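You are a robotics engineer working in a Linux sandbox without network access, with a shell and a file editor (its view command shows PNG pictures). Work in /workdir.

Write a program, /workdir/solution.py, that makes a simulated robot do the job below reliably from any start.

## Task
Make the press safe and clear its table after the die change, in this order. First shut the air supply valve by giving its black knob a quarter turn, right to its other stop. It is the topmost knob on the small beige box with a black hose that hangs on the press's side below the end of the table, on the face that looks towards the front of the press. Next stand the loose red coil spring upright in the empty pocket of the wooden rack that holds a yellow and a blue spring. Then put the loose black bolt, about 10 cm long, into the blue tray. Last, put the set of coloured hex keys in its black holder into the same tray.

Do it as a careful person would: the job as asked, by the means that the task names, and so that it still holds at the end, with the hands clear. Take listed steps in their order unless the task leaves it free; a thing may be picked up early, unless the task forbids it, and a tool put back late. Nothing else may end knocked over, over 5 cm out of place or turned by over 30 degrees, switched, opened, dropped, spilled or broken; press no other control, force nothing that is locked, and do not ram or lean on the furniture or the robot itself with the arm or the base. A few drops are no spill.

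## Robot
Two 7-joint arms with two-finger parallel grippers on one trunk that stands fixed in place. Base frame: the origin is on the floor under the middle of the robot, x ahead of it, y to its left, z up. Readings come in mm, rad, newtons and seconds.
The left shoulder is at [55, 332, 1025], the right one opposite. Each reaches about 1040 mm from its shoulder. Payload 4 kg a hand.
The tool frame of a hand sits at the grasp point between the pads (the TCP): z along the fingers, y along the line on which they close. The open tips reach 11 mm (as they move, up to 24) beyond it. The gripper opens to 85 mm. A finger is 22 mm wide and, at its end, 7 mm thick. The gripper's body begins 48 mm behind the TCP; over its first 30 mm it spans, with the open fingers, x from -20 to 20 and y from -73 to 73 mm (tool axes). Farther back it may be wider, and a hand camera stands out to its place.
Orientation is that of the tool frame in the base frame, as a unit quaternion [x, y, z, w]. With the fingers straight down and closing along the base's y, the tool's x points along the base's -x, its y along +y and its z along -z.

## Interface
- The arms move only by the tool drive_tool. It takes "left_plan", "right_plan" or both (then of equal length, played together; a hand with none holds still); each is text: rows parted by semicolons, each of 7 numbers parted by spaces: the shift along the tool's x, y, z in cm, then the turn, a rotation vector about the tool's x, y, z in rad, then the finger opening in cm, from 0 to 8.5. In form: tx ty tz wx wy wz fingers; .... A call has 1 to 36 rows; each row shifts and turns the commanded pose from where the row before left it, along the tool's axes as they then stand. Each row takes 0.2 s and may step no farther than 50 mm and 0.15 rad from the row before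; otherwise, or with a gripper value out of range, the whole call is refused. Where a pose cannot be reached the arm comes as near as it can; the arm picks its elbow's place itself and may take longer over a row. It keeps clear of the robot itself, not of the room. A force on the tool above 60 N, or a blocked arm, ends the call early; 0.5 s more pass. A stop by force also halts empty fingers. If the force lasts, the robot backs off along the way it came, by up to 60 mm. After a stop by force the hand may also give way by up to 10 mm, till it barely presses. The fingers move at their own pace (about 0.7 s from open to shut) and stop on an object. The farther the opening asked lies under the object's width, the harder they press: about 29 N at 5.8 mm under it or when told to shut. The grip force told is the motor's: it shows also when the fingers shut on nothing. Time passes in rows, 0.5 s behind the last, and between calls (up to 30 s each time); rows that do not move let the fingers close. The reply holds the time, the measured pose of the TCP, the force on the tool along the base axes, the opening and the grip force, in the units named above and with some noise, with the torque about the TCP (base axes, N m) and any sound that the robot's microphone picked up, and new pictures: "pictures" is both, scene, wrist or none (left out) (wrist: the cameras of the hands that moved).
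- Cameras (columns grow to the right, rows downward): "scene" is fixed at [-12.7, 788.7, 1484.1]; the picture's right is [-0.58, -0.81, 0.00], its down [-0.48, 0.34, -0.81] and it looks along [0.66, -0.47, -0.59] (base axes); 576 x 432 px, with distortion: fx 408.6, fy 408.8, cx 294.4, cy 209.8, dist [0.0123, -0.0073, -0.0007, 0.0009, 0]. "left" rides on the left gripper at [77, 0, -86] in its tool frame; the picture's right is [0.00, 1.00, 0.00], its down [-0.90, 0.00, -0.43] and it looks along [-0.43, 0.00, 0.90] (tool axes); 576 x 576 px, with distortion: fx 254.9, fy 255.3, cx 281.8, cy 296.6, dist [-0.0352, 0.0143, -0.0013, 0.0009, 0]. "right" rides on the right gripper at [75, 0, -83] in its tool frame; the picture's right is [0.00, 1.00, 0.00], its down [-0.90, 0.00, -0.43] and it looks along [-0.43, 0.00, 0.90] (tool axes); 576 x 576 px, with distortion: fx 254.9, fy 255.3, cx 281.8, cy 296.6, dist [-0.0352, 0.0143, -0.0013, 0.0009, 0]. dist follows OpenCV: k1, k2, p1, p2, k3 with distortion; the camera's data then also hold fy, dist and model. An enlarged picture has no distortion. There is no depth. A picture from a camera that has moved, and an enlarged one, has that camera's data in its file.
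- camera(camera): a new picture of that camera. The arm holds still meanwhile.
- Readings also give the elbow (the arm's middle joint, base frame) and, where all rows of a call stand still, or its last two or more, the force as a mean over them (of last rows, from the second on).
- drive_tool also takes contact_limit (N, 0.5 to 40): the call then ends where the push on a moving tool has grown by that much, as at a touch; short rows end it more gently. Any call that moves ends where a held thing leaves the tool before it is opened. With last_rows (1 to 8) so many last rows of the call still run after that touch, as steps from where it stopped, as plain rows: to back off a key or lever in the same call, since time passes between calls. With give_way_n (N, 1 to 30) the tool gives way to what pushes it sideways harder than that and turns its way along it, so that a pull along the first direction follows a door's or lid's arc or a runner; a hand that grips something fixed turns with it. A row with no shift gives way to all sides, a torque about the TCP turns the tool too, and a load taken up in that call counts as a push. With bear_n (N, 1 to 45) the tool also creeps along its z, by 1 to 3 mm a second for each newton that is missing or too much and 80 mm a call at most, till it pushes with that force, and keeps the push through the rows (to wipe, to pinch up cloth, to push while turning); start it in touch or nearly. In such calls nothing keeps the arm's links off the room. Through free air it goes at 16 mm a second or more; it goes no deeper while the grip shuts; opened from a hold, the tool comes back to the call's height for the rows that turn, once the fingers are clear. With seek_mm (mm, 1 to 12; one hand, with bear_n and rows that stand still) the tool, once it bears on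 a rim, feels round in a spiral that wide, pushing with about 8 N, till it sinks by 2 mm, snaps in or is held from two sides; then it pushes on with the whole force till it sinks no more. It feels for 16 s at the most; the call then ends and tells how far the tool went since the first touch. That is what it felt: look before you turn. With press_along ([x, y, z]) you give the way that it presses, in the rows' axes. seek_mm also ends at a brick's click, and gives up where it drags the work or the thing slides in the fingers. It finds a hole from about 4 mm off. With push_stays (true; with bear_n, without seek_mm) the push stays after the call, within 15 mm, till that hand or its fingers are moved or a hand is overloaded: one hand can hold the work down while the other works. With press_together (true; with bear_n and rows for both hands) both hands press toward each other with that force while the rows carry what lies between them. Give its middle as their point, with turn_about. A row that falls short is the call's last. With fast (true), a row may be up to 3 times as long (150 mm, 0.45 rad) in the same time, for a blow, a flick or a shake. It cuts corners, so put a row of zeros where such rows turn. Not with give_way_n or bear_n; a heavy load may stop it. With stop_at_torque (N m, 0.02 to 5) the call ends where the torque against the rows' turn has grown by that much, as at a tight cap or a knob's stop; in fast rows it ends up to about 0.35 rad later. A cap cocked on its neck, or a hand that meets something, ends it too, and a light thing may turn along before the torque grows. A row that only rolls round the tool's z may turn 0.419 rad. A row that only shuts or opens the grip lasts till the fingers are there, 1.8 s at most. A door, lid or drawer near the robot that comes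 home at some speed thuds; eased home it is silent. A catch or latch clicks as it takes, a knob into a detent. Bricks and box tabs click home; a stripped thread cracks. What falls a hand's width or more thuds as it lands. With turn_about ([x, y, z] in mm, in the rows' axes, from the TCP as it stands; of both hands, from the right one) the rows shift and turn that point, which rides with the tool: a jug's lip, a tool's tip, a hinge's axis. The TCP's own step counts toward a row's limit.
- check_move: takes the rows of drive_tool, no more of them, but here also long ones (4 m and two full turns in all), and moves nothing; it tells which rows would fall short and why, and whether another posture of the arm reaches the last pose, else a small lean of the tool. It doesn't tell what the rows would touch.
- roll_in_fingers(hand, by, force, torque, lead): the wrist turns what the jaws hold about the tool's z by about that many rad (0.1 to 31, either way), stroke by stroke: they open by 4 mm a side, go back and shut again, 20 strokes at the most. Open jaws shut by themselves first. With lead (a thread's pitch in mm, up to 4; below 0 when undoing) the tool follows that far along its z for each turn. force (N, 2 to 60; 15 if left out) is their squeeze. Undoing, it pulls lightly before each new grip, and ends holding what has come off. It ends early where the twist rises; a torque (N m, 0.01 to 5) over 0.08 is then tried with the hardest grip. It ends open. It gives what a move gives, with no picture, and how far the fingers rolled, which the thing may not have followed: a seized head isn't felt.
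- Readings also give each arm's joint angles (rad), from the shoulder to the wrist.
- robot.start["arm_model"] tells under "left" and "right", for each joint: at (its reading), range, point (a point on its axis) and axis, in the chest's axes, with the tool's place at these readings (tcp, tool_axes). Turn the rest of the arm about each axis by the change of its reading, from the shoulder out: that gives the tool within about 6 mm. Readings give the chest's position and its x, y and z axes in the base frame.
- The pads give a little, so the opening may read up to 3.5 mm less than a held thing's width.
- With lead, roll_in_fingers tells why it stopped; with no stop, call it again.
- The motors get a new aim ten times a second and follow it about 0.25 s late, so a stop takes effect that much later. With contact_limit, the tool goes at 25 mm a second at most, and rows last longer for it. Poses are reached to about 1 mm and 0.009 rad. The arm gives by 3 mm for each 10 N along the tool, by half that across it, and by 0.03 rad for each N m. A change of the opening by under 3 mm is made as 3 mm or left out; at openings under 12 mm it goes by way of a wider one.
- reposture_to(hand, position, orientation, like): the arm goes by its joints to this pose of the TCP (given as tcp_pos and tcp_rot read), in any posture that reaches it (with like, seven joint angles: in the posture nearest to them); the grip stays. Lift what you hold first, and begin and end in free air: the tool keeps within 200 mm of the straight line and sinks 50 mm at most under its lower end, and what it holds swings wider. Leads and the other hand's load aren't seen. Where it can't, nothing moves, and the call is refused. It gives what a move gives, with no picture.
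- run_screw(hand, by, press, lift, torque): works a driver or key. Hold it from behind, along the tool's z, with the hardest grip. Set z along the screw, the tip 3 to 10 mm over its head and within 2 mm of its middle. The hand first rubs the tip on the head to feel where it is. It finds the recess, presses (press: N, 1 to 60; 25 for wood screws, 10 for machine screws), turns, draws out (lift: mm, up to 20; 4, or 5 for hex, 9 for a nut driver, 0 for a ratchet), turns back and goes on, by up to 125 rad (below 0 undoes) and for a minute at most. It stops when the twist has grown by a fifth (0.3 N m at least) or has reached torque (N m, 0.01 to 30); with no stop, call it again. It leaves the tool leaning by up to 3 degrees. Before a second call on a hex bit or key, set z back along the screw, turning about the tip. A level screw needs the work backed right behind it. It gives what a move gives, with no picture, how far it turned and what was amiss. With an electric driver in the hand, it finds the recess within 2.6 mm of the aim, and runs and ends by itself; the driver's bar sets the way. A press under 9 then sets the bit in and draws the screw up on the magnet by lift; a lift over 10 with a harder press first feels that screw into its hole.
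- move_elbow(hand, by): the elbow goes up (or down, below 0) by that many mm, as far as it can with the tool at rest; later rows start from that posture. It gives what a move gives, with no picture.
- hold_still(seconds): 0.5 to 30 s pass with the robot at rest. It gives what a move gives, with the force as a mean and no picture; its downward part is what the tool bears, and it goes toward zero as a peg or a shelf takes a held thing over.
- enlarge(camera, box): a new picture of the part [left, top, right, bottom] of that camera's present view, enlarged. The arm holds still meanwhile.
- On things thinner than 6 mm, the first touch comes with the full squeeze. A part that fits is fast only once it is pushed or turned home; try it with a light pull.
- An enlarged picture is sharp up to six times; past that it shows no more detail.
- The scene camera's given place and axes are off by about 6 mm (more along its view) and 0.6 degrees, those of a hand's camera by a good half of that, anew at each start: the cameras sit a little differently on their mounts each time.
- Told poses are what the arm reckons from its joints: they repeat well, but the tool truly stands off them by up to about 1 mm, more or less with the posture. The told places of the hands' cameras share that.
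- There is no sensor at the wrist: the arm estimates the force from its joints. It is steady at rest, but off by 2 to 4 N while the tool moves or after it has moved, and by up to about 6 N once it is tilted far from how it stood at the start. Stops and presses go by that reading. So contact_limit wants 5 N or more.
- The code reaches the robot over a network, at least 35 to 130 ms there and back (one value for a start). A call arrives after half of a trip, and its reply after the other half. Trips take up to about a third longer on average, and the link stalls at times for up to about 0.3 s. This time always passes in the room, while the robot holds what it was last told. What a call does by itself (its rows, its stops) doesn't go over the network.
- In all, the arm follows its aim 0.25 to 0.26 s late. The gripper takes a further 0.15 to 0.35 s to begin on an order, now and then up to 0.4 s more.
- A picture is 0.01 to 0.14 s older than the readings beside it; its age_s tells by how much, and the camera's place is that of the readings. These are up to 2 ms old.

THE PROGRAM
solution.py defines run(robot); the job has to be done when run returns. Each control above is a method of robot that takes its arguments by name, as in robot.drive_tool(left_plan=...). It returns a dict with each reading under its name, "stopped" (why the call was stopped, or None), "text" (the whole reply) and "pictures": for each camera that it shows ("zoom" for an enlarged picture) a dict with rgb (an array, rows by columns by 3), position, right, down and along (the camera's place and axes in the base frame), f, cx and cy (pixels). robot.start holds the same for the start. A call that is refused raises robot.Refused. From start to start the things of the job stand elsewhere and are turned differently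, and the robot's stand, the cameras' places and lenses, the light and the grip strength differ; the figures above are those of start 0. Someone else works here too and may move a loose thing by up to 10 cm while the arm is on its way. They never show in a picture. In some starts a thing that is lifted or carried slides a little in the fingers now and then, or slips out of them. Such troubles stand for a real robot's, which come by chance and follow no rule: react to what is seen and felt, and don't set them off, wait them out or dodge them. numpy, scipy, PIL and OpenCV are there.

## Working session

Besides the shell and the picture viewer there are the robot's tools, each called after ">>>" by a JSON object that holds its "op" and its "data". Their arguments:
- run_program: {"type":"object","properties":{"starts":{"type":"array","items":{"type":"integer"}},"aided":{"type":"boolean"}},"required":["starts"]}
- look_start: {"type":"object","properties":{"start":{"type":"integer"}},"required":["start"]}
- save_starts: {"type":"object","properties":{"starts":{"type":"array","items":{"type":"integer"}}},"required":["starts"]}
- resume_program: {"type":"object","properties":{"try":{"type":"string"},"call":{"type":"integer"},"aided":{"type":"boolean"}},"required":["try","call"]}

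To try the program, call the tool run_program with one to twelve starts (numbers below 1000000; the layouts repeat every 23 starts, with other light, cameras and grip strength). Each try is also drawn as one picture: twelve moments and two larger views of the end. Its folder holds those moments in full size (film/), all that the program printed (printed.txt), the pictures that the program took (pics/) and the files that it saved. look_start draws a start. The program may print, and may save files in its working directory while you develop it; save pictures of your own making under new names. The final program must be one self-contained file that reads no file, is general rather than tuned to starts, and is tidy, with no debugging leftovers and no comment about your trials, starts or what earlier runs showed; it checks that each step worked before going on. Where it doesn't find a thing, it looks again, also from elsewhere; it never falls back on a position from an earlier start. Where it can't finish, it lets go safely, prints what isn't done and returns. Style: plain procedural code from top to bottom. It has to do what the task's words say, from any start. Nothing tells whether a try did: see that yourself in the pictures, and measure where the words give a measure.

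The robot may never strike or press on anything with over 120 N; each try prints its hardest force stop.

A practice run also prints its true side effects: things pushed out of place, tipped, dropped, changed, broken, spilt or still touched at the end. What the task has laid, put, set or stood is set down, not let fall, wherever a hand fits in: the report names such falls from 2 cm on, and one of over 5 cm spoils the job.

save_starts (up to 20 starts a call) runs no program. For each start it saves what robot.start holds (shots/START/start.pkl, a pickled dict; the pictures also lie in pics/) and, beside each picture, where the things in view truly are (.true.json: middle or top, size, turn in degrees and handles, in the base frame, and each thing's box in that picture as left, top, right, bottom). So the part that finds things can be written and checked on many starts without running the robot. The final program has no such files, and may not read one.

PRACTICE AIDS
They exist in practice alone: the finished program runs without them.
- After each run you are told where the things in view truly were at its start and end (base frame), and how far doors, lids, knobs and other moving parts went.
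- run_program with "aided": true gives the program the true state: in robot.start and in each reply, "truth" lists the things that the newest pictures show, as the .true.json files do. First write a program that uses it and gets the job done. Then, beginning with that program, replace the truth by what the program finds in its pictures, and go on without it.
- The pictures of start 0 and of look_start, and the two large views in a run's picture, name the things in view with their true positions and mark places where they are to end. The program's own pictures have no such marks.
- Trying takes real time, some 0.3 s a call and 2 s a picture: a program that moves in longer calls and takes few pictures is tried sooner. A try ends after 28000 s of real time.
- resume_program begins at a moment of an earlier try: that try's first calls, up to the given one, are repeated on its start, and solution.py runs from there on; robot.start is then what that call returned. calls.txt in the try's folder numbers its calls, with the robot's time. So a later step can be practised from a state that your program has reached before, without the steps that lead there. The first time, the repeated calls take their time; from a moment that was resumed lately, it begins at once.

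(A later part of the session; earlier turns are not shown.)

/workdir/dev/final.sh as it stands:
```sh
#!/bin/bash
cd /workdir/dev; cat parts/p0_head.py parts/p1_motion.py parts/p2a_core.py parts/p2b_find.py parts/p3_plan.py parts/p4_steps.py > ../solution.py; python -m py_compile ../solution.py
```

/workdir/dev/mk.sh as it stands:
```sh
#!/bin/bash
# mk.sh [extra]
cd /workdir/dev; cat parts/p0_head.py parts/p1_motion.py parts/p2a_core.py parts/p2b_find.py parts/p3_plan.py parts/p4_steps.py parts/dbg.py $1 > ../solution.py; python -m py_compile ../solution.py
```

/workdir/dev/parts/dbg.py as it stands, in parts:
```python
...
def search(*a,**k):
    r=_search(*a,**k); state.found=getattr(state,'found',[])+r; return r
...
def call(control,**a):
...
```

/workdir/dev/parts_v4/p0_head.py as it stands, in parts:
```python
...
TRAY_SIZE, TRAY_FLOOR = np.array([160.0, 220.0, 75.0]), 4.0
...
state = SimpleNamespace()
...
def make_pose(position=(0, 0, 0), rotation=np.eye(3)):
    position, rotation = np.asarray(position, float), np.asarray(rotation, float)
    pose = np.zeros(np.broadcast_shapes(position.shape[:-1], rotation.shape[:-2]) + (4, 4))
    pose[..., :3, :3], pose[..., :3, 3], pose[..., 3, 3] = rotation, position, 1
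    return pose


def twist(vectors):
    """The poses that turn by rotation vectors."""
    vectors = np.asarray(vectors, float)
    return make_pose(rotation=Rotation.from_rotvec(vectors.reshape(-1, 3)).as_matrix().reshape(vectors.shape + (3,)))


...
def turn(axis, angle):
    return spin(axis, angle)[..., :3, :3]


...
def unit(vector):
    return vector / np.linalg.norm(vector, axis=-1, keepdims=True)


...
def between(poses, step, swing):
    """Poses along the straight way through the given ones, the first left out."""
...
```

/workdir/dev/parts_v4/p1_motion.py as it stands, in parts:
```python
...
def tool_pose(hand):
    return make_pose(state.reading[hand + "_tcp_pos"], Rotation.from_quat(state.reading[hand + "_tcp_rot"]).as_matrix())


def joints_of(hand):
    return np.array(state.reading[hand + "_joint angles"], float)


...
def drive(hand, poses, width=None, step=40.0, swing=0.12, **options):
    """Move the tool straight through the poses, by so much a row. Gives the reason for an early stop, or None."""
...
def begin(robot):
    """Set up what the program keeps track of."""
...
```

```bash
cd /workdir/dev; cat parts/p3_plan.py; cat parts/dbg.py; cat s1.py
```

```text
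# ---------------------------------------------------------------- planning a pick and a place

def stands(name, pose):
    """Whether a long thing stands on its end."""
    return abs(pose[2, 0 if name == "keys" else 2]) > 0.8


def footing(name, pose):
    """The level frame under the middle of a thing; x runs along the thing where that lies."""
    balls = thing_balls(name)
    centres = apply(pose, balls[:, :3])
    along = pose[:3, 0 if (name == "keys") != stands(name, pose) else 2]
    floor = max((centres[:, 2] - balls[:, 3]).min(), TABLE_Z)
    return make_pose((*middle(name, pose)[:2], floor), turn("z", np.arctan2(along[1], along[0])))


def plain_rest(name, pose):
    """The pose on a level frame without slots that is most like the way a thing rests now."""
    poses = [rest.pose for rest in rests(name, USUAL_RESTS[name] + ODD_RESTS[name]) if not rest.favour]
    return max(poses, key=lambda rest: rest[2, :3] @ pose[2, :3])


def grips(name, pose, skew):
    """Ways to take a thing: the tool's poses in the thing's frame before and after the fingers shut, their openings
    at those times, a cost, and a number that is the same for grips that hold the thing alike. The shutting fingers
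    may turn a lying thing by up to skew (degrees)."""
    frame, ends, askew = footing(name, pose), (0, np.pi), 0
    axis = middle(name, pose)[2] - frame[2, 3]
    on_edge = name == "keys" and abs(pose[2, 1]) > 0.7
    width = {"spring": 2 * SPRING_RADIUS, "bolt": 2 * BOLT_RADIUS, "keys": KEYS_SIZE[1 + on_edge], "tray": 3.0}[name]
    if name == "tray":
        side, along, tilt, roll = grid(np.arange(4), np.linspace(-1, 1, 15), np.radians(np.arange(-65, 66, 5)), ends)
        run, out = TRAY_SIZE[side % 2] / 2, TRAY_SIZE[1 - side % 2] / 2
        frame, spot = pose, spin("z", side * np.pi / 2) @ shift(along * (run - 26), out - 2, TRAY_SIZE[2] - 6)
        cost, kinds = 0.5 * np.abs(along) + np.abs(tilt), np.arange(len(side))
    elif stands(name, pose):
        azimuths = np.radians(np.arange(0, 360, 90 if name == "keys" else 10))
        azimuth, tilt, roll = grid(azimuths, np.radians(np.arange(10, 71, 5)), [0])
        spot = spin("z", azimuth) @ shift(z=2 * axis - 20)
        cost, kinds = 0.5 * np.abs(tilt - 0.5), tilt
    else:
        leans = [0] if name == "keys" else np.radians((0, -15, 15, -28, 28))
        skews, tilts = np.radians(np.arange(-skew, skew + 1, 10)), np.radians(np.arange(0, 66, 5))
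        end, along, lean, askew, tilt, roll = grid(ends, (-32, -16, 0, 16), leans, skews, tilts, ends)
        lift = np.maximum(4 + 12 * np.cos(tilt) + 11 * np.sin(tilt) - axis, 0) + 0.3 * width * np.abs(lean)
        spot = spin("z", end) @ shift(along, 0, axis) @ spin("x", lean) @ shift(z=lift)
        cost = 4 * askew ** 2 + np.abs(along) / 30 + 0.5 * tilt + 2 * np.abs(lean)
        kinds = np.round(1000 * along + 100 * tilt + 100 * roll + 7 * lean + (name == "bolt") * end, 2)
    spot, pad = np.linalg.inv(pose) @ frame @ spot, shift(z=12 - finger_tip(width))
    return SimpleNamespace(before=spot @ make_pose(rotation=pointing(askew, tilt, roll)) @ pad,
                           after=spot @ make_pose(rotation=pointing(0, tilt, roll)) @ pad,
                           open=min(width + 28 + (skew > 10) * 22, 85), shut=width, cost=cost, kinds=kinds)


def backed(tools, length):
    """Tool poses on the way back from a grip, which runs between straight up and back along the fingers."""
    return make_pose(unit((0, 0, 1) - tools[..., :3, 2]) * length) @ tools


def tool_cost(hand, tools, widths, solids):
    """How awkward and how tight each tool pose is, with its way in; infinite where it is out of reach or touches."""
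    cost = np.full(len(tools), np.inf)
    reach = stretch(hand, tools)
    outward = unit((tools[:, :3, 3] - shoulder(hand)) * (1, 1, 0))
    facing = np.sum(outward * (tools[:, :3, 2] + tools[:, :3, 0]), 1)
    rows = np.flatnonzero((reach < STRETCH) & (reach > 330) & (facing > -0.8) & (tools[:, 2, 2] < -0.2))
    gaps = np.full(len(tools), 20.0)
    for width, back in [(width, 0) for width in widths] + [(widths[0], back) for back in (15, 35, 60, 90)]:
        gaps[rows] = np.minimum(gaps[rows], balls_gap(backed(tools[rows], back), hand_balls(width), solids, 20.0))
        rows = rows[gaps[rows] > 3]
    cost[rows] = (12 / gaps + np.maximum(reach - 690, 0) / 30 + 0.7 * (1.4 - facing))[rows]
    for tried in state.tried:
        cost += 2 * (np.linalg.norm((tools - tried)[:, :3] * (60, 60, 60, 1), axis=(1, 2)) < 25)
    return cost


def pick_costs(name, hand, ways, things):
    """The cost of each grip on a thing where it is. The shut fingers must miss the table and a bolt's head."""
    picks, parts = things[name] @ ways.before, thing_solids(name, things[name])
    cost = ways.cost + tool_cost(hand, picks, (ways.open,), room_solids((name, "table"), things) + parts)
    rows = np.flatnonzero(np.isfinite(cost))
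    missed = [furniture("table")] + (parts[1:] if name == "bolt" else [])
    cost[rows[balls_gap(picks[rows], hand_balls(ways.shut), missed) < 2]] = np.inf
    return cost


def load_balls(name, grip, width):
    """Balls in the tool frame that fill the hand and the thing that it holds."""
    load = thing_balls(name)
    load[:, :3] = apply(np.linalg.inv(grip), load[:, :3])
    return np.vstack([hand_balls(width), load])


def carry_way(hand, balls, pick, place, solids):
    """The lowest clear way for a loaded tool from its pose to above a place, or None."""
    for rise in range(0, 170, 10):
        height = max(pick[2, 3], place[2, 3]) + rise
        way = [pick, at_height(pick, height), at_height(place, height)]
        if stretch(hand, np.array(way)).max() > STRETCH + 3:
            return None
        if balls_gap(between([way[1], *way[1:]], 12, 0.1), balls, solids, 25.0).min() > 18:
            return way
    return None


def riders(things):
    """The names of the things that lie in the tray."""
    return [name for name in ("bolt", "keys") if name in things and "tray" in things and in_tray(name, things)]


def plan_move(name, goals, goal_cost, things, skew=0):
    """The best way to take a thing from where it is to one of the goal poses, or None."""
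    if not len(goals):
        return None
    ways, best = grips(name, things[name], skew), None
    picks, solids = things[name] @ ways.before, room_solids((name,), things)
    others = room_solids((name, "table", *(riders(things) if name == "tray" else ())), things)
    for hand in HANDS:
        cost = pick_costs(name, hand, ways, things) + 0.3 * (hand != state.busy)
        if name == "tray":
            cost[stretch(hand, goals[:, None] @ ways.after).min(0) > STRETCH] = np.inf
        order = np.argsort(cost)[:np.isfinite(cost).sum()]
        for index in order[np.sort(np.unique(ways.kinds[order], return_index=True)[1])][:40]:
            if best and cost[index] + goal_cost.min() + 0.6 > best.cost:
                break
            places = goals @ ways.after[index]
            total = cost[index] + goal_cost + tool_cost(hand, places, (ways.shut + RELEASE, ways.shut), others)
            for choice in np.argsort(total)[:3]:
                if total[choice] >= (best.cost - 0.1 if best else np.inf):
                    break
                pick, place, load = picks[index], places[choice], load_balls(name, ways.after[index], ways.shut)
                way = [pick] if name == "tray" else carry_way(hand, load, pick, place, solids)
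                if way is None:
                    continue
                joints = best_posture(hand, [backed(pick, HOVER), *way, place, backed(place, 90)], solids)
                if joints is not None:
                    best = SimpleNamespace(name=name, hand=hand, before=ways.before[index], after=ways.after[index],
                                           open=ways.open, shut=ways.shut, goal=goals[choice], height=way[-1][2, 3],
                                           joints=joints, cost=total[choice])
                    break
    return best


def pocket(things):
    """The frame on the floor of the rack's free pocket."""
    return things["rack"] @ shift(-POCKET_PITCH, 0, POCKET_FLOOR)


def pocket_goals(things):
    """The poses in which the spring stands in the free pocket, on either end, and their costs."""
    goals = pocket(things) @ spin("z", np.radians(np.arange(0, 360, 5)))
    goals = np.concatenate([goals, goals @ shift(z=SPRING_LENGTH) @ spin("x", np.pi)])
    return goals, np.zeros(len(goals))


def tray_goals(name, things):
    """Poses in which a thing rests on the tray's floor, clear of its walls and of what is in it, and their costs."""
    x, y, yaw = grid(np.arange(-48, 49, 12), np.arange(-75, 76, 15), np.radians(np.arange(0, 360, 10)))
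    goals = things["tray"] @ shift(x, y, TRAY_FLOOR) @ spin("z", yaw) @ plain_rest(name, things[name])
    solids = thing_solids("tray", things["tray"])[:4]
    solids += [solid for other in riders(things) if other != name for solid in thing_solids(other, things[other])]
    gaps = balls_gap(goals, thing_balls(name), solids, 25.0)
    cost = 20 / np.maximum(gaps, 1)
    if name == "bolt":
        cost += (75 - np.abs(y)) / 10 + (48 - np.abs(x)) / 60
    return goals[gaps > 7], cost[gaps > 7]


def tray_pulls(things):
    """The states of the table after the tray is drawn towards the robot by more and more."""
    tray = things["tray"]
    room = apply(np.linalg.inv(state.press), tray[:3, 3])[0] - FURNITURE["table"][0] - 100
    straighten = np.clip(wrap(np.pi / 2 - heading(tray), np.pi), -0.5, 0.5)
    pulls = np.arange(room % 55 + 55, room + 1, 55)
    for pull, (side, angle) in product(pulls, ((0, 0), (-0.25, 0), (-0.15, straighten))):
        move = make_pose(state.press[:3, :3] @ (-pull, side * pull, 0)) @ tray @ spin("z", angle) @ np.linalg.inv(tray)
        yield {name: move @ pose if name in ("tray", *riders(things)) else pose for name, pose in things.items()}


def staging_goals(name, things):
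    """Free places on the table, clear of its slots and of the tray's way, where a hand can take a thing steeply."""
    x, y, yaw = grid(np.arange(90, 340, 25), np.arange(-220, -70, 25), np.radians(np.arange(0, 360, 15)))
    frames = state.press @ shift(x, y, TABLE_Z) @ spin("z", yaw)
    goals = frames @ plain_rest(name, things[name])
    solids = room_solids((name, "table"), things)
    solids += [solid for pulled in list(tray_pulls(things))[::2] for solid in thing_solids("tray", pulled["tray"])]
    slots = [box(state.press, (x - 5, x + 5, -640, 200, 800, 1000)) for x in (15, *SLOTS)]
    gaps = balls_gap(goals, thing_balls(name), solids + slots, 50.0)
    moved = np.linalg.norm(goals - things[name], axis=(1, 2)) > 30
    cost = np.min([tool_cost(hand, frames @ make_pose((0, 0, 30), pointing(end, tilt)), (64,), solids) + 3 * tilt
                   for hand, end, tilt in product(HANDS, (0, np.pi), (0.25, 0.45, 0.6))], 0) + 20 / np.maximum(gaps, 1)
    good = (gaps > 12) & moved & np.isfinite(cost)
    return goals[good], cost[good]


def plan_tray_pull(name, things):
    """A move of the tray towards the robot after which a hand can set a thing down in it, or None."""
    solids = room_solids(("tray", "table", *riders(things)), things)
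    for pulled in tray_pulls(things):
        if balls_gap(between([things["tray"], pulled["tray"]], 20, 1), thing_balls("tray"), solids)[1:].min() < 4:
            continue
        onward = plan_move(name, *tray_goals(name, pulled), pulled, 10)
        plan = onward and onward.cost < state.tolerated and plan_move("tray", pulled["tray"][None], np.zeros(1), things)
        if plan:
            return plan
    return None


def drag_touches(name, pose, solids):
    """Ways to put the fingertips on top of a lying thing, shut or spread along it: hand, opening, poses and costs."""
    frame = footing(name, pose)
    half = {"spring": SPRING_RADIUS, "bolt": BOLT_RADIUS, "keys": KEYS_SIZE[2] / 2}[name]
    top = at_height(frame, middle(name, pose)[2] + half)
    for width, alongs, azimuths in ((0, (-30, 0, 30), np.arange(0, 360, 15)), (SPREAD, (0,), (90, 270))):
        along, azimuth, tilt = grid(alongs, np.radians(azimuths), np.radians(np.arange(20, 73, 4)))
        tools = top @ shift(along) @ make_pose(rotation=pointing(azimuth, tilt)) @ shift(11, 0, -finger_tip(width))
        for hand in HANDS:
            looking = tool_cost(hand, backed(tools, NEAR), (SPREAD,), solids) / 10
            yield hand, width, tools, tool_cost(hand, tools, (width,), solids) + looking + tilt + np.abs(along) / 30


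def drag_tracks(name, things, solids):
    """Clear tracks for a lying thing that keep it out of the slots: its moves along each, its turn, and a cost that
    tells how hard it is to take at the end."""
    pose, frame = things[name], footing(name, things[name])
    ways, start, share = grips(name, pose, 30), np.linalg.inv(state.press) @ frame, np.linspace(0, 1, 8)
    for back, side, angle in product((0, 35, 70, 105), (-50, 0, 50, 100, 150), np.radians((0, -20, 20, -40, 40))):
        track, length = shift(-back * share, side * share) @ start @ spin("z", angle * share), np.hypot(back, side)
        astride = np.abs(track[:, 0, 3, None] - SLOTS).min(1) < SLOT_WIDTH - 50 * np.abs(track[:, 0, 0])
        moves = state.press @ track @ np.linalg.inv(frame)
        if length < 30 + 55 * abs(angle) or astride[1:].any() or track[-1, 0, 3] < 90:
            continue
        if np.all(balls_gap(moves[1:] @ pose, thing_balls(name), solids) >= np.minimum(2 * np.arange(1, 8), 6)):
            cost = min(pick_costs(name, hand, ways, {**things, name: moves[-1] @ pose}).min() for hand in HANDS)
            remote = 12 + np.hypot(*(track[-1, :2, 3] - (270, -130))) / 20
            yield moves, angle, min(cost, remote) + length / 150 + abs(angle)


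def plan_drag(name, things):
    """A slide of a lying thing under lightly pressing fingertips to where a hand can take it, or None.
    It takes two spread tips to turn the thing on the way."""
    pose, solids = things[name], room_solids((name, "table"), things)
    if stands(name, pose):
        return None
    touches, best, least = list(drag_touches(name, pose, solids)), None, np.inf
    for (moves, angle, later), (hand, width, tools, cost) in product(drag_tracks(name, things, solids), touches):
        rows = np.flatnonzero(later + cost < least)
        if (angle and not width) or not len(rows):
            continue
        underway = np.max([tool_cost(hand, move @ tools[rows], (width,), solids) for move in moves[[2, 4, 7]]], 0)
        total = later + cost[rows] + underway
        if total.min() < least:
            way = moves @ tools[rows[np.argmin(total)]]
            joints = best_posture(hand, [backed(way[0], HOVER), *way, backed(way[-1], 90)], solids)
            if joints is not None:
                least = total.min()
                best = SimpleNamespace(name=name, hand=hand, before=np.linalg.inv(pose) @ way[0], after=None,
                                       open=SPREAD, shut=width, goal=moves[-1] @ pose, joints=joints, cost=least)
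    return best


def in_tray(name, things):
    """Whether the middle of a thing lies within the tray's walls and below its rim."""
    place = apply(np.linalg.inv(things["tray"]), middle(name, things[name]))
    return bool(np.all(np.abs(place) < TRAY_SIZE / (2, 2, 1) - (12, 12, 0)))


def in_pocket(things):
    """Whether the spring stands upright on the floor of the free pocket."""
    place = apply(np.linalg.inv(pocket(things)), middle("spring", things["spring"]))
    return bool(abs(things["spring"][2, 2]) > 0.98 and np.all(np.abs(place - (0, 0, SPRING_LENGTH / 2)) < 12))


def plan_staging(name, things):
    """A move or a drag that leaves a thing where it is easier to take, or None."""
    goals = staging_goals(name, things)
    return plan_move(name, *goals, things, 10) or plan_move(name, *goals, things, 30) or plan_drag(name, things)


def plan_spring(things):
    """A move of the spring into its pocket; where it leans or is hard to take, first one to a better place."""
    leans = 0.1 < abs(things["spring"][2, 2]) < 0.98
    direct = None if leans else plan_move("spring", *pocket_goals(things), things)
    return direct or plan_staging("spring", things)


def plan_into_tray(name, things):
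    """The next move that gets a thing into the tray, or nearer to that, or None."""
    direct = plan_move(name, *tray_goals(name, things), things, 10)
    if direct and direct.cost < state.tolerated:
        return direct
    return plan_tray_pull(name, things) or plan_staging(name, things) or direct


def plan_tray_back(things):
    """A move of the tray to where it stood, or as near to that as a hand gets it."""
    goals = between([things["tray"], state.tray_home], 5, 0.05)[::-1][:5]
    return plan_move("tray", goals, np.arange(len(goals)) * 1.0, things)


def knob_grip(knob, angle, lean):
    """The tool's pose with the pads on the sides of the knob's blade. The lean tells how far the fingers point along
    x and z, which keeps the hand off the press's bed, and which way round the hand is."""
    z = unit(np.array([lean[0], -1, lean[1]]))
    y = unit(np.cross(z, lean[2] * np.array([-np.sin(angle), 0, np.cos(angle)])))
    return knob @ make_pose((0, 25, 0), np.column_stack([np.cross(y, z), y, z])) @ shift(z=8 - finger_tip(12))


def plan_valve(knob):
    """The hand, its lean and its first posture with which the knob is turned with the most room."""
    most, best = 0, None
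    for hand, *lean in product(HANDS, (0.2, 0.25, 0.3, 0.35), (0, -0.1, -0.2), (1, -1)):
        grip = knob_grip(knob, KNOB_OPEN, lean)
        poses = [grip @ shift(z=-HOVER), grip, grip @ spin("z", -1.0), grip @ spin("z", -1.8)]
        room = min(balls_gap(between(poses, 20, 0.1), hand_balls(35), room_solids(("valve box",))).min(), 20)
        joints = best_posture(hand, poses, room_solids()) if room > max(most, 5) else None
        if joints is not None:
            links = arm_gap(hand, follow(hand, joints, poses)[0][0], room_solids()).min()
            score = min(room, links / 2) - 10 * np.hypot(*lean[:2])
            if score > most:
                most, best = score, (hand, lean, joints)
    if best is None:
        raise Trouble("the valve is out of reach")
    return best




# ---- development only
import json, time, pickle
np.set_printoptions(precision=2, suppress=True, linewidth=200)
NAMES={'die spring':'spring','short slot bolt':'bolt','parts tray':'tray','hex key set':'keys'}
TILT={}
def truth_things(truth):
    out={}
    for t in truth:
        if t['name'] in NAMES and NAMES[t['name']] not in out and 'foot_top_z' in t:
            c=np.array(t['centre'],float); c[2]=t['foot_top_z'][0]
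            out[NAMES[t['name']]]=make_pose(c,turn('z',np.radians(t['yaw'])))
            TILT[NAMES[t['name']]]=t
        if t['name']=='free spring pocket':
            out['rack']=make_pose(t['top'],turn('z',np.radians(t['yaw']-90)))@shift(POCKET_PITCH,0,-11)
    return out
def truth_press(truth):
    pk=[t for t in truth if t['name']=='free spring pocket'][0]
    R=turn('z',np.radians(pk['yaw']-90))
    return make_pose(np.array(pk['top'])-R@np.array([138.6,-310,911]),R)
def dlog(*a):
    if getattr(state,'ncall',0): print(*a,file=open('debug.txt','a'))
def note(p):
    if isinstance(p,SimpleNamespace):
        kind='drag' if p.after is None else 'move'
        tool=state.things[p.name]@p.before
        t=f"{kind}-{p.name}/{p.hand[0]}/c{p.cost:.0f}/t{np.degrees(np.arccos(-tool[2,2])):.0f}"
        print(t,end=' '); dlog('PLAN',t,'from',state.things[p.name][:3,3],'to',p.goal[:3,3])
    else: dlog('NOTE',p)
import sys
def find_tag():
    f=sys._getframe()
    while f:
        n,L=f.f_code.co_name,f.f_locals
        if n=='_close_in' or n=='close_in' and 'back' in L: return f"{L['name']} back {L['back']:.0f}"
        if n=='set_down': return L['name']+' over'
        if n=='carry': return L['plan'].name+' dropped'
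        if n=='perform': return L['name']+' left'
        if n=='sight': return 'again'
        if n=='take_stock': return 'stock'
        if n=='survey': return 'survey'
        if n=='shut_valve' and 'back' in L: return f"valve back {L['back']:.0f}"
        f=f.f_back
    return ''
_close_in=close_in
def close_in(plan):
    note(plan); return _close_in(plan)
_search=search
def search(*a,**k):
    r=_search(*a,**k); state.found=getattr(state,'found',[])+r; return r
_call=call
LOG=[]
def call(control,**a):
    try:
        r=_call(control,**a)
    except state.robot.Refused as e:
        print('REFUSED',control,e); dlog('REFUSED',control,e); raise
    if 'truth' in r: state.truth=r['truth']
    state.ncall=getattr(state,'ncall',0)+1
    if r.get('pictures'):
        state.tag=find_tag()
        LOG.append(dict(call=state.ncall,tag=getattr(state,'tag',''),truth=r.get('truth'),reading=dict(state.reading),time=r.get('time_s'),
             things=dict(state.things),mount=dict(state.mount),press=state.press,pictures={k:{a:b for a,b in v.items() if a!='rgb'} for k,v in r['pictures'].items()}))
        pickle.dump(LOG,open('log.pkl','wb'))
        dlog(f"  [{state.ncall}] picture",getattr(state,'tag',''),*[f"{k} {middle(k,v).round()} {np.degrees(heading(v)):.0f}" for k,v in truth_things(r.get('truth') or []).items() if k==getattr(state,'tag','').split(' ')[0]])
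    if r['stopped'] and 'left the tool' in r['stopped']: print('SLIP',end=' ')
    if control=='reposture_to' and r['stopped']: print('STOP',r['stopped'],tool_pose(a['hand'])[:3,3],a['position'])
    if control in('drive_tool','reposture_to'):
        h=a.get('hand') or ('left' if 'left_plan' in a else 'right')
        if control=='drive_tool' or r['stopped']:
            p=tool_pose(h)[:3,3]
            dlog(f"  [{state.ncall}] {r['time_s']:.1f} {control[:5]} {h[0]} {p.round(1)} w{opening(h)} g{r[h+'_gripper_force']} F{r[h+'_wrist_force']}",(r['stopped'] or '')[:90],r.get('sound','') or '')
    return r

_locate=locate
def locate(name,view,guess=None):
    state.found=[]; t=time.process_time(); r=_locate(name,view,guess)
    T=truth_things(getattr(state,'truth',None) or []).get(name); err=''
    if r is not None and T is not None:
        D=np.linalg.inv(T)@r; d=(middle(name,r)-middle(name,T))@T[:3,:3]; y=np.degrees(wrap(heading(D),{'spring':1e-6,'bolt':np.pi/2,'tray':np.pi}.get(name,2*np.pi)))
        tilt=TILT.get(name,{}).get('tilt',0)
        if tilt>8: d=middle(name,r)-TILT[name]['centre']; y=0
        err=f"err {d[0]:.1f} {d[1]:.1f} {d[2]:.1f} yaw {y:.1f}"+(' BAD' if np.linalg.norm(d)>10 or abs(y)>10 else '')+(f' tilt {tilt}' if tilt>8 else '')
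    dlog(f"     locate {name}",[round(float(s),2) for s,p in state.found if p is not None],None if r is None else (middle(name,r).round().tolist(),round(np.degrees(heading(r))),'up %.1f'%r[2,2]),err,'' if r is None or guess is None else 'moved %.0f'%apart(name,r,guess),'%.1fs'%(time.process_time()-t))
    return r
_find_press=find_press
def find_press(views):
    r=_find_press(views); state.ncall=getattr(state,'ncall',0)
    dlog('     press',None if r is None else (r[:2,3],np.degrees(heading(r)).round(2)),[] if r is None else [round(float(merit([v],placed(np.linalg.inv(shift(*RACK_SPOT)),table_outline()),r@shift(*RACK_SPOT),3)),2) for v in views],[(m[:3,3],np.degrees(Rotation.from_matrix(m[:3,:3]).as_rotvec())) for m in state.mount.values()])
    return r
_find_knob=find_knob
def find_knob(view,guess):
    global merit
    m=merit; got=[]
    def merit(views,o,p,reach):
        x=m(views,o,p,reach)
        if np.ndim(x)==0: got.append(round(float(x),2))
        return x
    r=_find_knob(view,guess); merit=m; dlog('     knob',None if r is None else (r[0][:3,3],np.degrees(r[1]).round(1)),got); return r
import sys,glob,re
n=0
for d in sorted(sum([glob.glob(f'/workdir/runs/{p}_start*/debug.txt') for p in sys.argv[1:]],[])):
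    L=open(d).read().split('\n')
    for i,l in enumerate(L):
        if l.startswith('PLAN move-tray'):
            blk=[]
            for m in L[i+1:]:
                if m.startswith('PLAN') or 'picture stock' in m: break
                blk.append(m)
            k=[j for j,m in enumerate(blk) if 'tray back 50' in m]
            if not k: continue
            dr=[m for m in blk[k[0]:] if ' drive ' in m]
            if len(dr)<5: continue
            n+=1
            P=[list(map(float,re.search(r'drive \w \[(.*?)\]',m)[1].split())) for m in dr[:5]]
            F=[re.search(r'F(\[.*?\])',m)[1] for m in dr[:5]]
            left=[m for m in blk if 'locate tray' in m][-1]
            mv=re.search(r'moved (\d+)',left)
            if 'stopped' in dr[3] or (mv and int(mv[1])>15):
                print(d.split('/')[-2],l[5:].split(' from')[0],dr[3].split()[0],'from',P[2],'to',P[3],F[3],'then',F[4],'row',re.findall(r'row (\d+)',dr[3]),'off',mv and mv[1])
print(n)
```

```bash
cd /workdir/dev; ./final.sh; cp ../solution.py final_v2.py; cp -r parts parts_v5; ls ../runs | tail -30; sed -n 1,200p ../runs/034_start1020/calls.txt | sed -n 135,160p | cut -c1-400
```

```text
033_start1011
033_start1012
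034_start1009
034_start1013
034_start1014
034_start1015
034_start1016
034_start1017
034_start1018
034_start1019
034_start1020
034_start1021
034_start1022
034_start1023
035_start1024
035_start1025
035_start1026
035_start1027
035_start1028
035_start1029
035_start1030
035_start1031
035_start1032
035_start1033
035_start1034
035_start1035
036_start1020
037_start1020
038_start1020
039_start1020
135 283.0 s camera
136 303.8 s drive_tool
137 305.9 s reposture_to
138 308.1 s reposture_to
139 308.8 s drive_tool
140 308.9 s camera
141 311.0 s drive_tool
142 311.1 s camera
143 314.5 s drive_tool
144 315.8 s drive_tool
145 317.0 s drive_tool
146 324.6 s drive_tool
147 326.0 s drive_tool
148 327.2 s drive_tool
149 328.7 s drive_tool
150 330.5 s drive_tool
151 330.6 s camera
152 334.8 s reposture_to
153 337.5 s reposture_to
154 337.6 s camera
155 346.9 s drive_tool
156 350.2 s reposture_to
157 350.9 s drive_tool
158 351.0 s camera
159 352.8 s drive_tool
160 352.9 s camera
```

```bash
cd /workdir/dev; grep -n -A22 "PLAN move-tray" ../runs/034_start1020/debug.txt | cut -c1-220 | head -80; cat ../runs/039_start1020/printed.txt; cat ../runs/038_start1020/printed.txt; python s1.py 027 031 034 035
```

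```text
149:PLAN move-tray/r/c4/t60 from [1018.04   49.12  900.  ] to [805.35  48.74 900.  ]
150-  [136] 303.8 drive r [ 686.7 -177.8 1179.1] w30.7 g0.0 F[0.7, -0.4, 1.1]  
151-  [139] 308.8 drive r [ 929.3  -55.  1087.9] w30.7 g0.0 F[0.8, -0.6, -0.1]  
152-  [140] picture tray back 130 tray [1015.   49.  938.] 103
153-     locate tray [0.57] ([1014.0, 47.0, 938.0], 103, 'up 1.0') err -1.8 1.5 0.0 yaw -0.4 moved 9 0.4s
154-  [141] 311.0 drive r [ 959.4  -44.1 1018.2] w30.7 g0.1 F[0.5, -0.5, 0.5]  
155-  [142] picture tray back 50 tray [1015.   49.  938.] 103
156-     locate tray [0.55] ([1016.0, 48.0, 938.0], 103, 'up 1.0') err -1.5 -1.0 0.0 yaw 0.3 moved 4 0.5s
157-  [143] 314.5 drive r [988.8 -40.  975.3] w30.7 g0.0 F[0.6, -0.5, 0.5]  
158-  [144] 315.8 drive r [988.5 -39.5 975.5] w2.9 g20.6 F[0.9, 0.1, 0.7]  
159-  [145] 317.0 drive r [991.9 -40.  976.5] w3.1 g20.6 F[0.4, -1.2, -2.5]  
160-  [146] 324.6 drive r [ 832.5  -38.6 1007. ] w4.4 g21.9 F[0.7, 1.7, 1.7] stopped in row 23 (right hand): the force on the tool changed by as much as was asked; the 
161-  [147] 326.0 drive r [ 835.3  -40.4 1000.3] w6.5 g24.4 F[-3.9, -5.4, 21.5]  
162-  [148] 327.2 drive r [833.2 -37.2 974.7] w22.9 g0.1 F[1.2, 0.2, 3.4]  
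163-  [149] 328.7 drive r [ 788.5  -46.6 1047.9] w22.9 g0.1 F[0.2, -0.6, 0.0]  
164-  [150] 330.5 drive r [ 788.6  -46.6 1048.1] w85.3 g0.1 F[0.1, -0.5, -0.1]  
165-  [151] picture tray left tray [948.  41. 938.] 90
166-     locate tray [0.31, 0.62] ([947.0, 40.0, 938.0], 89, 'up 1.0') err -1.1 0.9 0.0 yaw -0.7 moved 110 1.5s
167-  [154] picture stock
168-     locate rack [0.54] ([822.0, -358.0, 922.0], 1, 'up 1.0') err -1.2 2.0 0.0 yaw 0.5 moved 3 0.4s
169-     locate tray [0.47, 0.47] ([942.0, 38.0, 938.0], 89, 'up 1.0') err -3.5 6.2 0.0 yaw -0.8 moved 6 1.0s
170-     locate spring [0.55] ([764.0, -357.0, 956.0], -15, 'up 1.0') err -2.3 -1.2 -0.5 yaw -0.0 moved 2 0.3s
171-     locate keys [0.65] ([753.0, -217.0, 914.0], -178, 'up 1.0') err -1.4 -0.8 0.0 yaw 0.8 moved 2 0.2s
--
173:PLAN move-tray/r/c3/t55 from [947.06  39.95 900.  ] to [860.36  39.79 900.  ]
174-  [155] 346.9 drive r [ 686.7 -177.4 1179.4] w30.7 g0.0 F[0.7, -1.0, -0.4]  
175-  [157] 350.9 drive r [ 863.6  -37.3 1091.8] w30.7 g0.1 F[1.5, -0.3, -0.7]  
176-  [158] picture tray back 130 tray [948.  41. 938.] 90
177-     locate tray [0.61] ([947.0, 39.0, 938.0], 90, 'up 1.0') err -1.7 0.6 0.0 yaw 0.0 moved 2 0.4s
178-  [159] 352.8 drive r [ 902.2  -38.9 1020. ] w30.7 g0.1 F[-0.1, -1.4, 0.1]  
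179-  [160] picture tray back 50 tray [948.  41. 938.] 90
180-     locate tray [0.55] ([948.0, 39.0, 938.0], 90, 'up 1.0') err -1.6 -0.3 0.0 yaw 0.1 moved 1 0.4s
181-  [161] 355.9 drive r [925.4 -39.3 976.8] w30.7 g0.1 F[0.7, -1.3, -0.3]  
182-  [162] 357.3 drive r [925.  -38.5 976.9] w3.1 g20.4 F[0.6, -0.4, -0.5]  
183-  [163] 358.4 drive r [927.6 -38.6 979.4] w3.1 g20.6 F[0.3, -0.7, -3.5]  
184-  [164] 362.8 drive r [840.6 -38.2 982.7] w3.6 g20.8 F[1.1, -1.4, -4.2]  
185-  [165] 363.8 drive r [837.9 -38.3 980.4] w3.1 g21.2 F[2.1, -2.5, 1.2]  
186-  [166] 366.2 drive r [837.2 -37.6 979.5] w18.7 g0.0 F[0.9, -0.5, -0.3]  
187-  [167] 367.7 drive r [ 795.4  -36.3 1056.1] w18.7 g0.0 F[0.7, -0.5, -0.1]  
188-  [168] 369.3 drive r [ 795.4  -36.1 1056.4] w84.8 g0.1 F[0.7, -0.6, -0.2]  
189-  [169] picture tray left tray [862.  40. 938.] 89
190-     locate tray [0.65] ([863.0, 39.0, 938.0], 89, 'up 1.0') err -1.2 -0.6 0.0 yaw -0.1 moved 3 0.4s
191-  [171] picture stock
192-     locate rack [0.53] ([822.0, -358.0, 922.0], 0, 'up 1.0') err -0.8 2.0 0.0 yaw 0.4 moved 3 0.5s
193-     locate tray [0.59] ([863.0, 38.0, 938.0], 90, 'up 1.0') err -2.1 -1.4 0.0 yaw 0.7 moved 3 0.3s
194-     locate spring [0.55] ([763.0, -357.0, 956.0], -15, 'up 1.0') err -2.5 -1.5 -0.5 yaw -0.0 moved 3 0.3s
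195-     locate keys [0.66] ([752.0, -217.0, 914.0], -178, 'up 1.0') err 0.1 -1.1 0.0 yaw 0.8 moved 1 0.2s
--
225:PLAN move-tray/r/c4/t60 from [863.5   40.43 900.  ] to [1016.27   47.76  900.  ]
226-  [193] 416.1 drive r [ 687.5 -177.8 1178.7] w30.7 g0.0 F[0.4, -0.8, 0.3]  
227-  [196] 421.6 drive r [ 750.4  -35.6 1087.1] w30.7 g0.1 F[1.2, -0.4, -0.6]  
228-  [197] picture tray back 130 tray [862.  40. 938.] 89
229-     locate tray [0.6] ([861.0, 39.0, 938.0], 89, 'up 1.0') err -1.3 1.1 0.0 yaw -0.3 moved 4 0.4s
230-  [198] 423.4 drive r [ 787.5  -37.7 1018.6] w30.7 g0.0 F[1.5, 0.1, -0.3]  
231-  [199] picture tray back 50 tray [862.  40. 938.] 89
232-     locate tray [0.59] ([862.0, 39.0, 938.0], 89, 'up 1.0') err -1.2 -0.5 0.0 yaw -0.0 moved 2 0.4s
233-  [200] 426.8 drive r [813.9 -38.8 976. ] w30.7 g0.0 F[0.7, -0.7, -1.0]  
234-  [201] 428.2 drive r [813.6 -38.  975.9] w2.9 g20.3 F[0.6, 1.1, -0.8]  
235-  [202] 429.1 drive r [811.  -39.3 977.3] w2.9 g20.1 F[2.0, 0.5, -2.7]  
236-  [203] 436.7 drive r [985.2 -39.2 975.7] w3.1 g20.5 F[0.6, -1.2, -2.7]  
237-  [204] 437.9 drive r [988.2 -37.  978.9] w3.1 g20.9 F[-0.1, -0.5, -4.7]  
238-  [205] 439.2 drive r [988.1 -37.3 980.8] w18.7 g0.0 F[1.2, 0.2, 0.1]  
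239-  [206] 440.8 drive r [ 944.   -47.6 1057.9] w18.7 g0.0 F[1.2, -0.6, 0.0]  
240-  [207] 442.4 drive r [ 944.1  -47.8 1058.1] w85.3 g0.0 F[1.2, -0.7, -0.2]  
241-  [208] picture tray left tray [1015.   49.  938.] 103
242-     locate tray [0.58] ([1015.0, 48.0, 938.0], 103, 'up 1.0') err -1.3 0.5 0.0 yaw 0.2 moved 2 0.4s
0 [0. 0. 0.] [0. 0. 0.] [0.9, 0.1, 0.7] [0.2, -0.05, -0.14] 2.9 [1015.0, 47.0, 937.0] 103.0 0 [900.0, 975.0] [954.0, 55.0, 954.0]
tip 0.04 want 5.2 [ 3.8 -0.6  1.2] [-0.12  2.26  0.21] [0.8, -1.2, -2.5] [0.35, -0.12, -0.34] 3.1 [1019.0, 47.0, 938.0] 103.0 0 [900.0, 975.0] [958.0, 54.0, 954.0]
tip 0.08 want 10.3 [ 5.4 -1.   1.2] [-0.18  4.47 -0.33] [2.5, -2.3, -0.9] [0.23, -0.02, -0.16] 3.1 [1022.0, 46.0, 937.0] 102.0 0 [900.0, 975.0] [961.0, 55.0, 954.0]
tip 0.12 want 15.2 [ 4.  -0.4  1.6] [-0.22  4.78 -0.34] [1.7, -1.2, -2.1] [0.4, -0.51, -0.11] 3.1 [1020.0, 47.0, 938.0] 102.0 0 [900.0, 975.0] [959.0, 55.0, 954.0]
lift 10 [ 1.4 -1.   1.9] [-0.37  5.48  0.03] [1.9, -1.4, -2.0] [0.22, -0.3, -0.17] 3.1 [1017.0, 46.0, 937.0] 102.0 0 [900.0, 975.0] [956.0, 55.0, 954.0]
lift 20 [-1.3 -1.3  1.9] [-0.68  5.96  0.02] [1.7, -1.3, -1.6] [0.3, 0.12, 0.02] 3.1 [1014.0, 46.0, 937.0] 103.0 0 [900.0, 975.0] [953.0, 54.0, 954.0]
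lift 30 [-1.8 -0.9  2. ] [-0.58  6.13 -0.18] [1.7, -2.5, -2.2] [0.35, -0.17, 0.02] 3.1 [1014.0, 46.0, 937.0] 102.0 0 [900.0, 975.0] [953.0, 55.0, 954.0]
[992.  -40.  976.3] [ 0.33  1.26  0.04  0.35  0.1   0.53 -0.17]
100 [896.8 -44.  990.6] [ 0.89 -1.06 -2.35] [7.9, -2.8, 0.5] [0.39, -0.25, -1.15] [945.0, 36.0, 952.0] 92.0 9 [896.0, 1009.0] 
115 [880.9 -41.5 988.8] [ 0.54 -1.13  0.21] [10.5, -4.1, 8.1] [0.47, -0.56, -1.21] [936.0, 39.0, 958.0] 90.0 15 [893.0, 1022.0] 
130 [869.6 -40.1 996.7] [ 1.64 -1.71 -1.19] [4.4, 0.8, -2.5] [0.53, -0.39, -1.13] [927.0, 43.0, 975.0] 93.0 28 [888.0, 1062.0] stopped in row 3 (ri
027_start105 move-tray/l/c4/t60 [123] from [1004.2, 76.7, 976.2] to [932.4, 63.7, 988.7] [3.5, 2.2, -4.0] then [5.3, 2.0, -0.7] row ['11'] off 9
027_start108 move-tray/r/c4/t50 [159] from [709.9, -94.7, 976.9] to [826.1, -59.7, 977.3] [-1.7, 0.2, -5.5] then [-2.9, -1.4, -4.8] row ['17'] off 3
031_start243 move-tray/l/c4/t60 [182] from [997.9, 78.7, 977.5] to [896.6, 84.2, 995.6] [5.3, 0.2, -4.4] then [8.1, 1.8, 6.9] row ['15'] off 44
031_start243 move-tray/l/c3/t50 [205] from [931.9, 83.6, 979.7] to [910.3, 82.6, 987.7] [4.5, 0.8, -5.4] then [5.4, 2.0, -4.1] row ['5'] off 11
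031_start491 move-tray/r/c4/t60 [143] from [993.7, -39.3, 977.2] to [922.4, -45.1, 989.2] [5.7, 0.5, -6.1] then [7.3, -1.5, -2.5] row ['11'] off 10
034_start1020 move-tray/r/c4/t60 [146] from [991.9, -40.0, 976.5] to [832.5, -38.6, 1007.0] [0.7, 1.7, 1.7] then [-3.9, -5.4, 21.5] row ['23'] off 110
034_start1023 move-tray/l/c3/t50 [194] from [790.0, 85.3, 979.9] to [843.4, 87.6, 983.9] [0.1, 3.5, 1.7] then [-5.3, 3.1, 8.0] row ['8'] off 10
035_start1028 move-tray/r/c4/t50 [187] from [705.3, -40.0, 976.8] to [826.8, -36.1, 977.4] [-0.6, 3.2, -5.7] then [-1.3, 3.2, -6.6] row ['17'] off 3
035_start1034 move-tray/r/c3/t45 [135] from [915.9, -155.1, 980.2] to [866.6, -154.3, 983.4] [4.2, 1.0, -0.1] then [5.5, -1.5, 4.1] row ['8'] off 28
90
```

```bash
cd /workdir/dev; cat > exp1.py <<'E'

def run(robot):
    begin(robot); h='right'; state.width[h]=0
    p0=tool_pose(h)
    T0=make_pose((1016,48,900),turn('z',np.radians(103))); T1=make_pose((805.35,48.74,900),turn('z',np.radians(90)))
    after=np.linalg.inv(T0)@p0
    def rep(lab,want):
        p=tool_pose(h); rr=call('camera',camera='scene')
        t=[t for t in rr['truth'] if t['name']=='parts tray'][0]
        print(lab,'err',(p-want)[:3,3],np.degrees(Rotation.from_matrix(p[:3,:3]@want[:3,:3].T).as_rotvec()),'F',state.reading[h+'_wrist_force'],state.reading[h+'_ft_torque'],t['centre'],t['yaw'],t.get('tilt'),t['foot_top_z'],joints_of(h)[3])
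    ahead=unit((T1-T0)[:3,3]); tip=twist(0.04*np.cross(ahead,(0,0,1)))
    for i,pose in enumerate([T0,*between([T0,T1],27,1)]):
        rear=make_pose(pose[:3,3]-ahead*(np.abs(ahead@pose[:3,:2])@(TRAY_SIZE[:2]/2-12)))
        want=rear@tip@np.linalg.inv(rear)@pose@after
        global _call
        keep=_call
        def spy(control,**a):
            r=keep(control,**a)
            if i<2: print(r['text'][:600].replace('\n',' | '))
            return r
        _call=spy
        s=drive(h,[want],step=8,swing=0.02,contact_limit=9); _call=keep
        rep(f'{i} {s}',want)
E
./mk.sh exp1.py
```

```text
(no output)
```

>>> {"op": "resume_program", "data": {"try": "034_start1020", "call": 144, "aided": true}}

```text
start 1020: the program ran to its end; ended at 332 s after 18 calls; force stops 0; side effects: nut tray was pushed out of place; nut tray is still touched; picture: runs/040_start1020/film.png
truly, at the start (base frame, mm): air supply valve middle [626.0, -36.0, 533.0], turned to 45.0 degrees (shut -45.0, open 45.0); die spring middle [790.0, -248.0, 945.0], turned -91.0 degrees; free spring pocket top [765.0, -360.0, 911.0], turned 90.0 degrees; short slot bolt middle [734.0, -12.0, 950.0], turned 54.0 degrees; parts tray middle [1015.0, 49.0, 937.0], turned 103.0 degrees; hex key set middle [965.0, -285.0, 914.0], turned -104.0 degrees
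truly, at the end (base frame, mm): air supply valve middle [626.0, -36.0, 533.0], turned to -45.0 degrees (shut -45.0, open 45.0); die spring middle [764.0, -360.0, 957.0], turned -108.0 degrees; short slot bolt middle [751.0, 70.0, 956.0], turned 60.0 degrees; parts tray middle [808.0, 48.0, 940.0], turned 89.0 degrees; hex key set middle [752.0, -218.0, 914.0], turned -179.0 degrees; small step block middle [1056.0, -140.0, 917.0], turned -155.0 degrees; die spring middle [823.0, -360.0, 957.0], turned 90.0 degrees; spring rack middle [823.0, -360.0, 922.0], turned -180.0 degrees; die spring middle [881.0, -360.0, 957.0], turned 90.0 degrees
truly, parts that move: air supply valve turns from -45 (shut) to 45 (open) degrees: 45 at the start, -45 to 45 on the way, -45 at the end
: [439.8, 328.4, 1272.2] | left_tcp_rot: [0.925, 0.001, 0.381, 0.001] | left_wrist_force: [-3.4, 0.2, -1.6] | left_ft_torque: [-0.38, -0.54, 0.04] | left_width: 85.3 | left_gripper_force: 0.2 | left_joint angles: [0.002, -0.351, 0.0, 1.691, 0.0, 1.019, -0.005] | left_elbow: [-84.9, 336.0, 1419.9] | right_tcp_pos: [991.9, -39.7, 976.4] | right_tcp_rot: [0.871, 0.099, 0.478, -0.059] | right_wrist_force: [0.6, -1.3, -1.9] | right_ft_torque: [0.08, -0.02, -0.31] | right_width: 3.1 | right_gripper_force: 21.0 | right_joint angles: [0.33, 1.264, 0.037, 0.337, 0.098, 0.539, -0.166] | right_elbow: [440.9,
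0 None err [ 0.26 -0.39 -4.76] [-0.12 -0.03  0.21] F [0.6, -1.3, -1.9] [0.08, -0.02, -0.31] [1018.0, 47.0, 938.0] 103.0 0 [900.0, 975.0] 0.337
time_s: 318.7 | left_tcp_pos: [439.8, 328.4, 1272.2] | left_tcp_rot: [0.925, 0.001, 0.381, 0.001] | left_wrist_force: [-3.6, 0.2, -1.4] | left_ft_torque: [-0.36, -0.54, 0.05] | left_width: 85.3 | left_gripper_force: 0.1 | left_joint angles: [0.002, -0.351, 0.0, 1.691, 0.0, 1.019, -0.005] | left_elbow: [-84.9, 336.0, 1419.9] | right_tcp_pos: [962.9, -38.0, 978.4] | right_tcp_rot: [0.873, 0.086, 0.477, -0.048] | right_wrist_force: [1.7, -1.2, -2.6] | right_ft_torque: [0.18, -0.21, -0.26] | right_width: 3.1 | right_gripper_force: 20.3 | right_joint angles: [0.387, 1.133, 0.127, 0.621, 0.131, 0.405, -0.293] | right_elbow: [415.0
1 None err [ 0.06  0.4  -2.81] [-0.46  0.15 -0.08] F [1.7, -1.2, -2.6] [0.18, -0.21, -0.26] [993.0, 47.0, 938.0] 101.0 1 [900.0, 977.0] 0.621
2 None err [-0.17 -0.37  0.05] [-0.02  0.15 -0.09] F [1.6, 0.2, -4.8] [-0.21, -0.1, -0.38] [966.0, 46.0, 940.0] 99.0 2 [900.0, 981.0] 0.824
3 None err [-0.13  0.58  7.01] [ 0.4  -0.28 -0.26] F [1.1, -1.2, -5.1] [-0.05, 0.18, -0.23] [941.0, 46.0, 944.0] 97.0 4 [900.0, 988.0] 0.983
4 None err [ 0.49 -0.73 -0.23] [ 0.39 -0.13  0.29] F [0.4, -0.6, -5.3] [0.07, -0.08, -0.32] [914.0, 46.0, 940.0] 96.0 2 [900.0, 981.0] 1.121
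5 None err [-0.42 -0.01 -0.15] [ 0.01 -0.04 -0.16] F [0.2, -1.7, -4.6] [0.19, 0.04, -0.02] [887.0, 47.0, 940.0] 94.0 2 [900.0, 980.0] 1.23
6 None err [ 0.33 -0.16 -0.08] [ 0.17 -0.03  0.34] F [0.8, -0.2, -4.9] [0.1, 0.04, -0.32] [861.0, 47.0, 940.0] 93.0 2 [900.0, 980.0] 1.333
7 None err [0.35 0.22 0.4 ] [-0.25  0.12 -0.01] F [1.0, -1.3, -4.3] [-0.1, 0.0, -0.3] [835.0, 47.0, 940.0] 91.0 2 [900.0, 980.0] 1.414
8 None err [-0.26  0.45 -0.61] [-0.07  0.28 -0.02] F [0.5, -0.2, -5.3] [-0.12, -0.05, -0.22] [808.0, 48.0, 940.0] 89.0 2 [900.0, 979.0] 1.497
```

```bash
cd /workdir/dev; cat > s2.py <<'E'
import sys,glob,re,numpy as np
out=[]
for d in sorted(sum([glob.glob(f'/workdir/runs/{p}_start*/debug.txt') for p in sys.argv[1:]],[])):
    L=open(d).read().split('\n')
    for i,l in enumerate(L):
        if l.startswith('PLAN move-tray'):
            blk=[]
            for m in L[i+1:]:
                if m.startswith('PLAN') or 'picture stock' in m: break
                blk.append(m)
            k=[j for j,m in enumerate(blk) if 'tray back 50' in m]
            if not k: continue
            dr=[m for m in blk[k[0]:] if ' drive ' in m]
            if len(dr)<5: continue
            P=np.array([list(map(float,re.search(r'drive \w \[(.*?)\]',m)[1].split())) for m in dr[:5]])
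            F=np.array([eval(re.search(r'F(\[.*?\])',m)[1]) for m in dr[:5]])
            a=(P[3]-P[2])*(1,1,0); a/=np.linalg.norm(a)
            out.append((-(F[3]-F[1])@a,-(F[3]-F[2])@a,'stopped' in dr[3],P[2,2]-P[1,2],P[3,2]-P[1,2],a[0]))
o=np.array(out,float); np.set_printoptions(precision=1,suppress=True,linewidth=160)
print(np.sort(o[o[:,2]==0,0])); print(np.sort(o[o[:,2]==0,1])); print(o[o[:,2]==1])
print(np.sort(o[o[:,5]<0,3]))
E
python s2.py 027 031 033 034 035
```

```text
[-1.9 -1.7 -1.7 -1.7 -1.4 -1.3 -1.3 -1.2 -1.2 -1.1 -1.1 -1.1 -1.  -1.  -1.  -0.9 -0.9 -0.7 -0.7 -0.6 -0.6 -0.6 -0.5 -0.5 -0.3 -0.2 -0.2 -0.2 -0.1 -0.1  0.
  0.1  0.1  0.1  0.1  0.2  0.2  0.3  0.3  0.3  0.4  0.4  0.4  0.4  0.5  0.5  0.5  0.5  0.7  0.8  0.9  0.9  0.9  0.9  1.   1.   1.   1.2  1.2  1.2  1.2  1.2
  1.3  1.5  1.5  1.5  1.5  1.6  1.6  1.7  1.8  1.9  1.9  2.   2.   2.1  2.1  2.3  2.3  2.5  2.5  2.8  3.   3.   3.1  3.1  3.2  3.2  3.2  3.3  4.6  5.2  5.2]
[-2.8 -1.7 -1.3 -0.8 -0.8 -0.6 -0.5 -0.4 -0.3 -0.3 -0.2 -0.1 -0.1 -0.1  0.1  0.1  0.2  0.2  0.2  0.2  0.2  0.3  0.3  0.7  0.7  0.7  0.7  0.8  0.8  0.8  0.9
  0.9  1.   1.   1.   1.1  1.1  1.1  1.1  1.2  1.2  1.2  1.2  1.3  1.4  1.4  1.4  1.5  1.5  1.5  1.5  1.6  1.6  1.6  1.6  1.6  1.7  1.7  1.7  1.8  1.8  1.9
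  1.9  2.   2.   2.   2.1  2.1  2.3  2.5  2.5  2.6  2.8  2.8  2.8  2.8  2.9  2.9  3.   3.1  3.1  3.1  3.3  3.4  3.5  3.5  3.7  3.9  3.9  3.9  4.   4.2  4.4]
[[ 3.   4.1  1.   0.9 13.4 -1. ]
 [-0.6  1.4  1.  -0.4  0.   1. ]
 [ 5.   2.9  1.   1.7 19.8 -1. ]
 [ 2.3  3.1  1.   2.4 10.4 -1. ]
 [ 2.   3.8  1.   1.7 13.7 -1. ]
 [-0.3  2.   1.   0.7  3.5  1. ]
 [ 0.1  4.6  1.  -0.3  0.1  1. ]
 [ 0.2  0.9  1.   0.7  7.2 -1. ]
 [-0.2  0.3  1.   1.  31.5 -1. ]
 [-0.6 -0.8  1.   2.7  6.7  1. ]
 [-0.4  3.   1.  -0.6  0.   1. ]
 [ 3.   6.4  1.   1.9  5.1 -1. ]]
[ 0.7  0.9  1.   1.   1.   1.5  1.7  1.7  1.7  1.7  1.9  2.   2.   2.1  2.1  2.2  2.3  2.3  2.3  2.3  2.4  2.4  2.4  2.5  2.7  2.7  2.7  2.9  2.9  2.9  2.9
  3.   3.1  3.2  3.2  3.3  3.4  3.5  3.7  3.8  3.9  3.9  3.9  4.   4.2  4.6  4.9  4.9  5.1  5.3  5.3  5.6  6.4  6.9  7.2 10.6]
```

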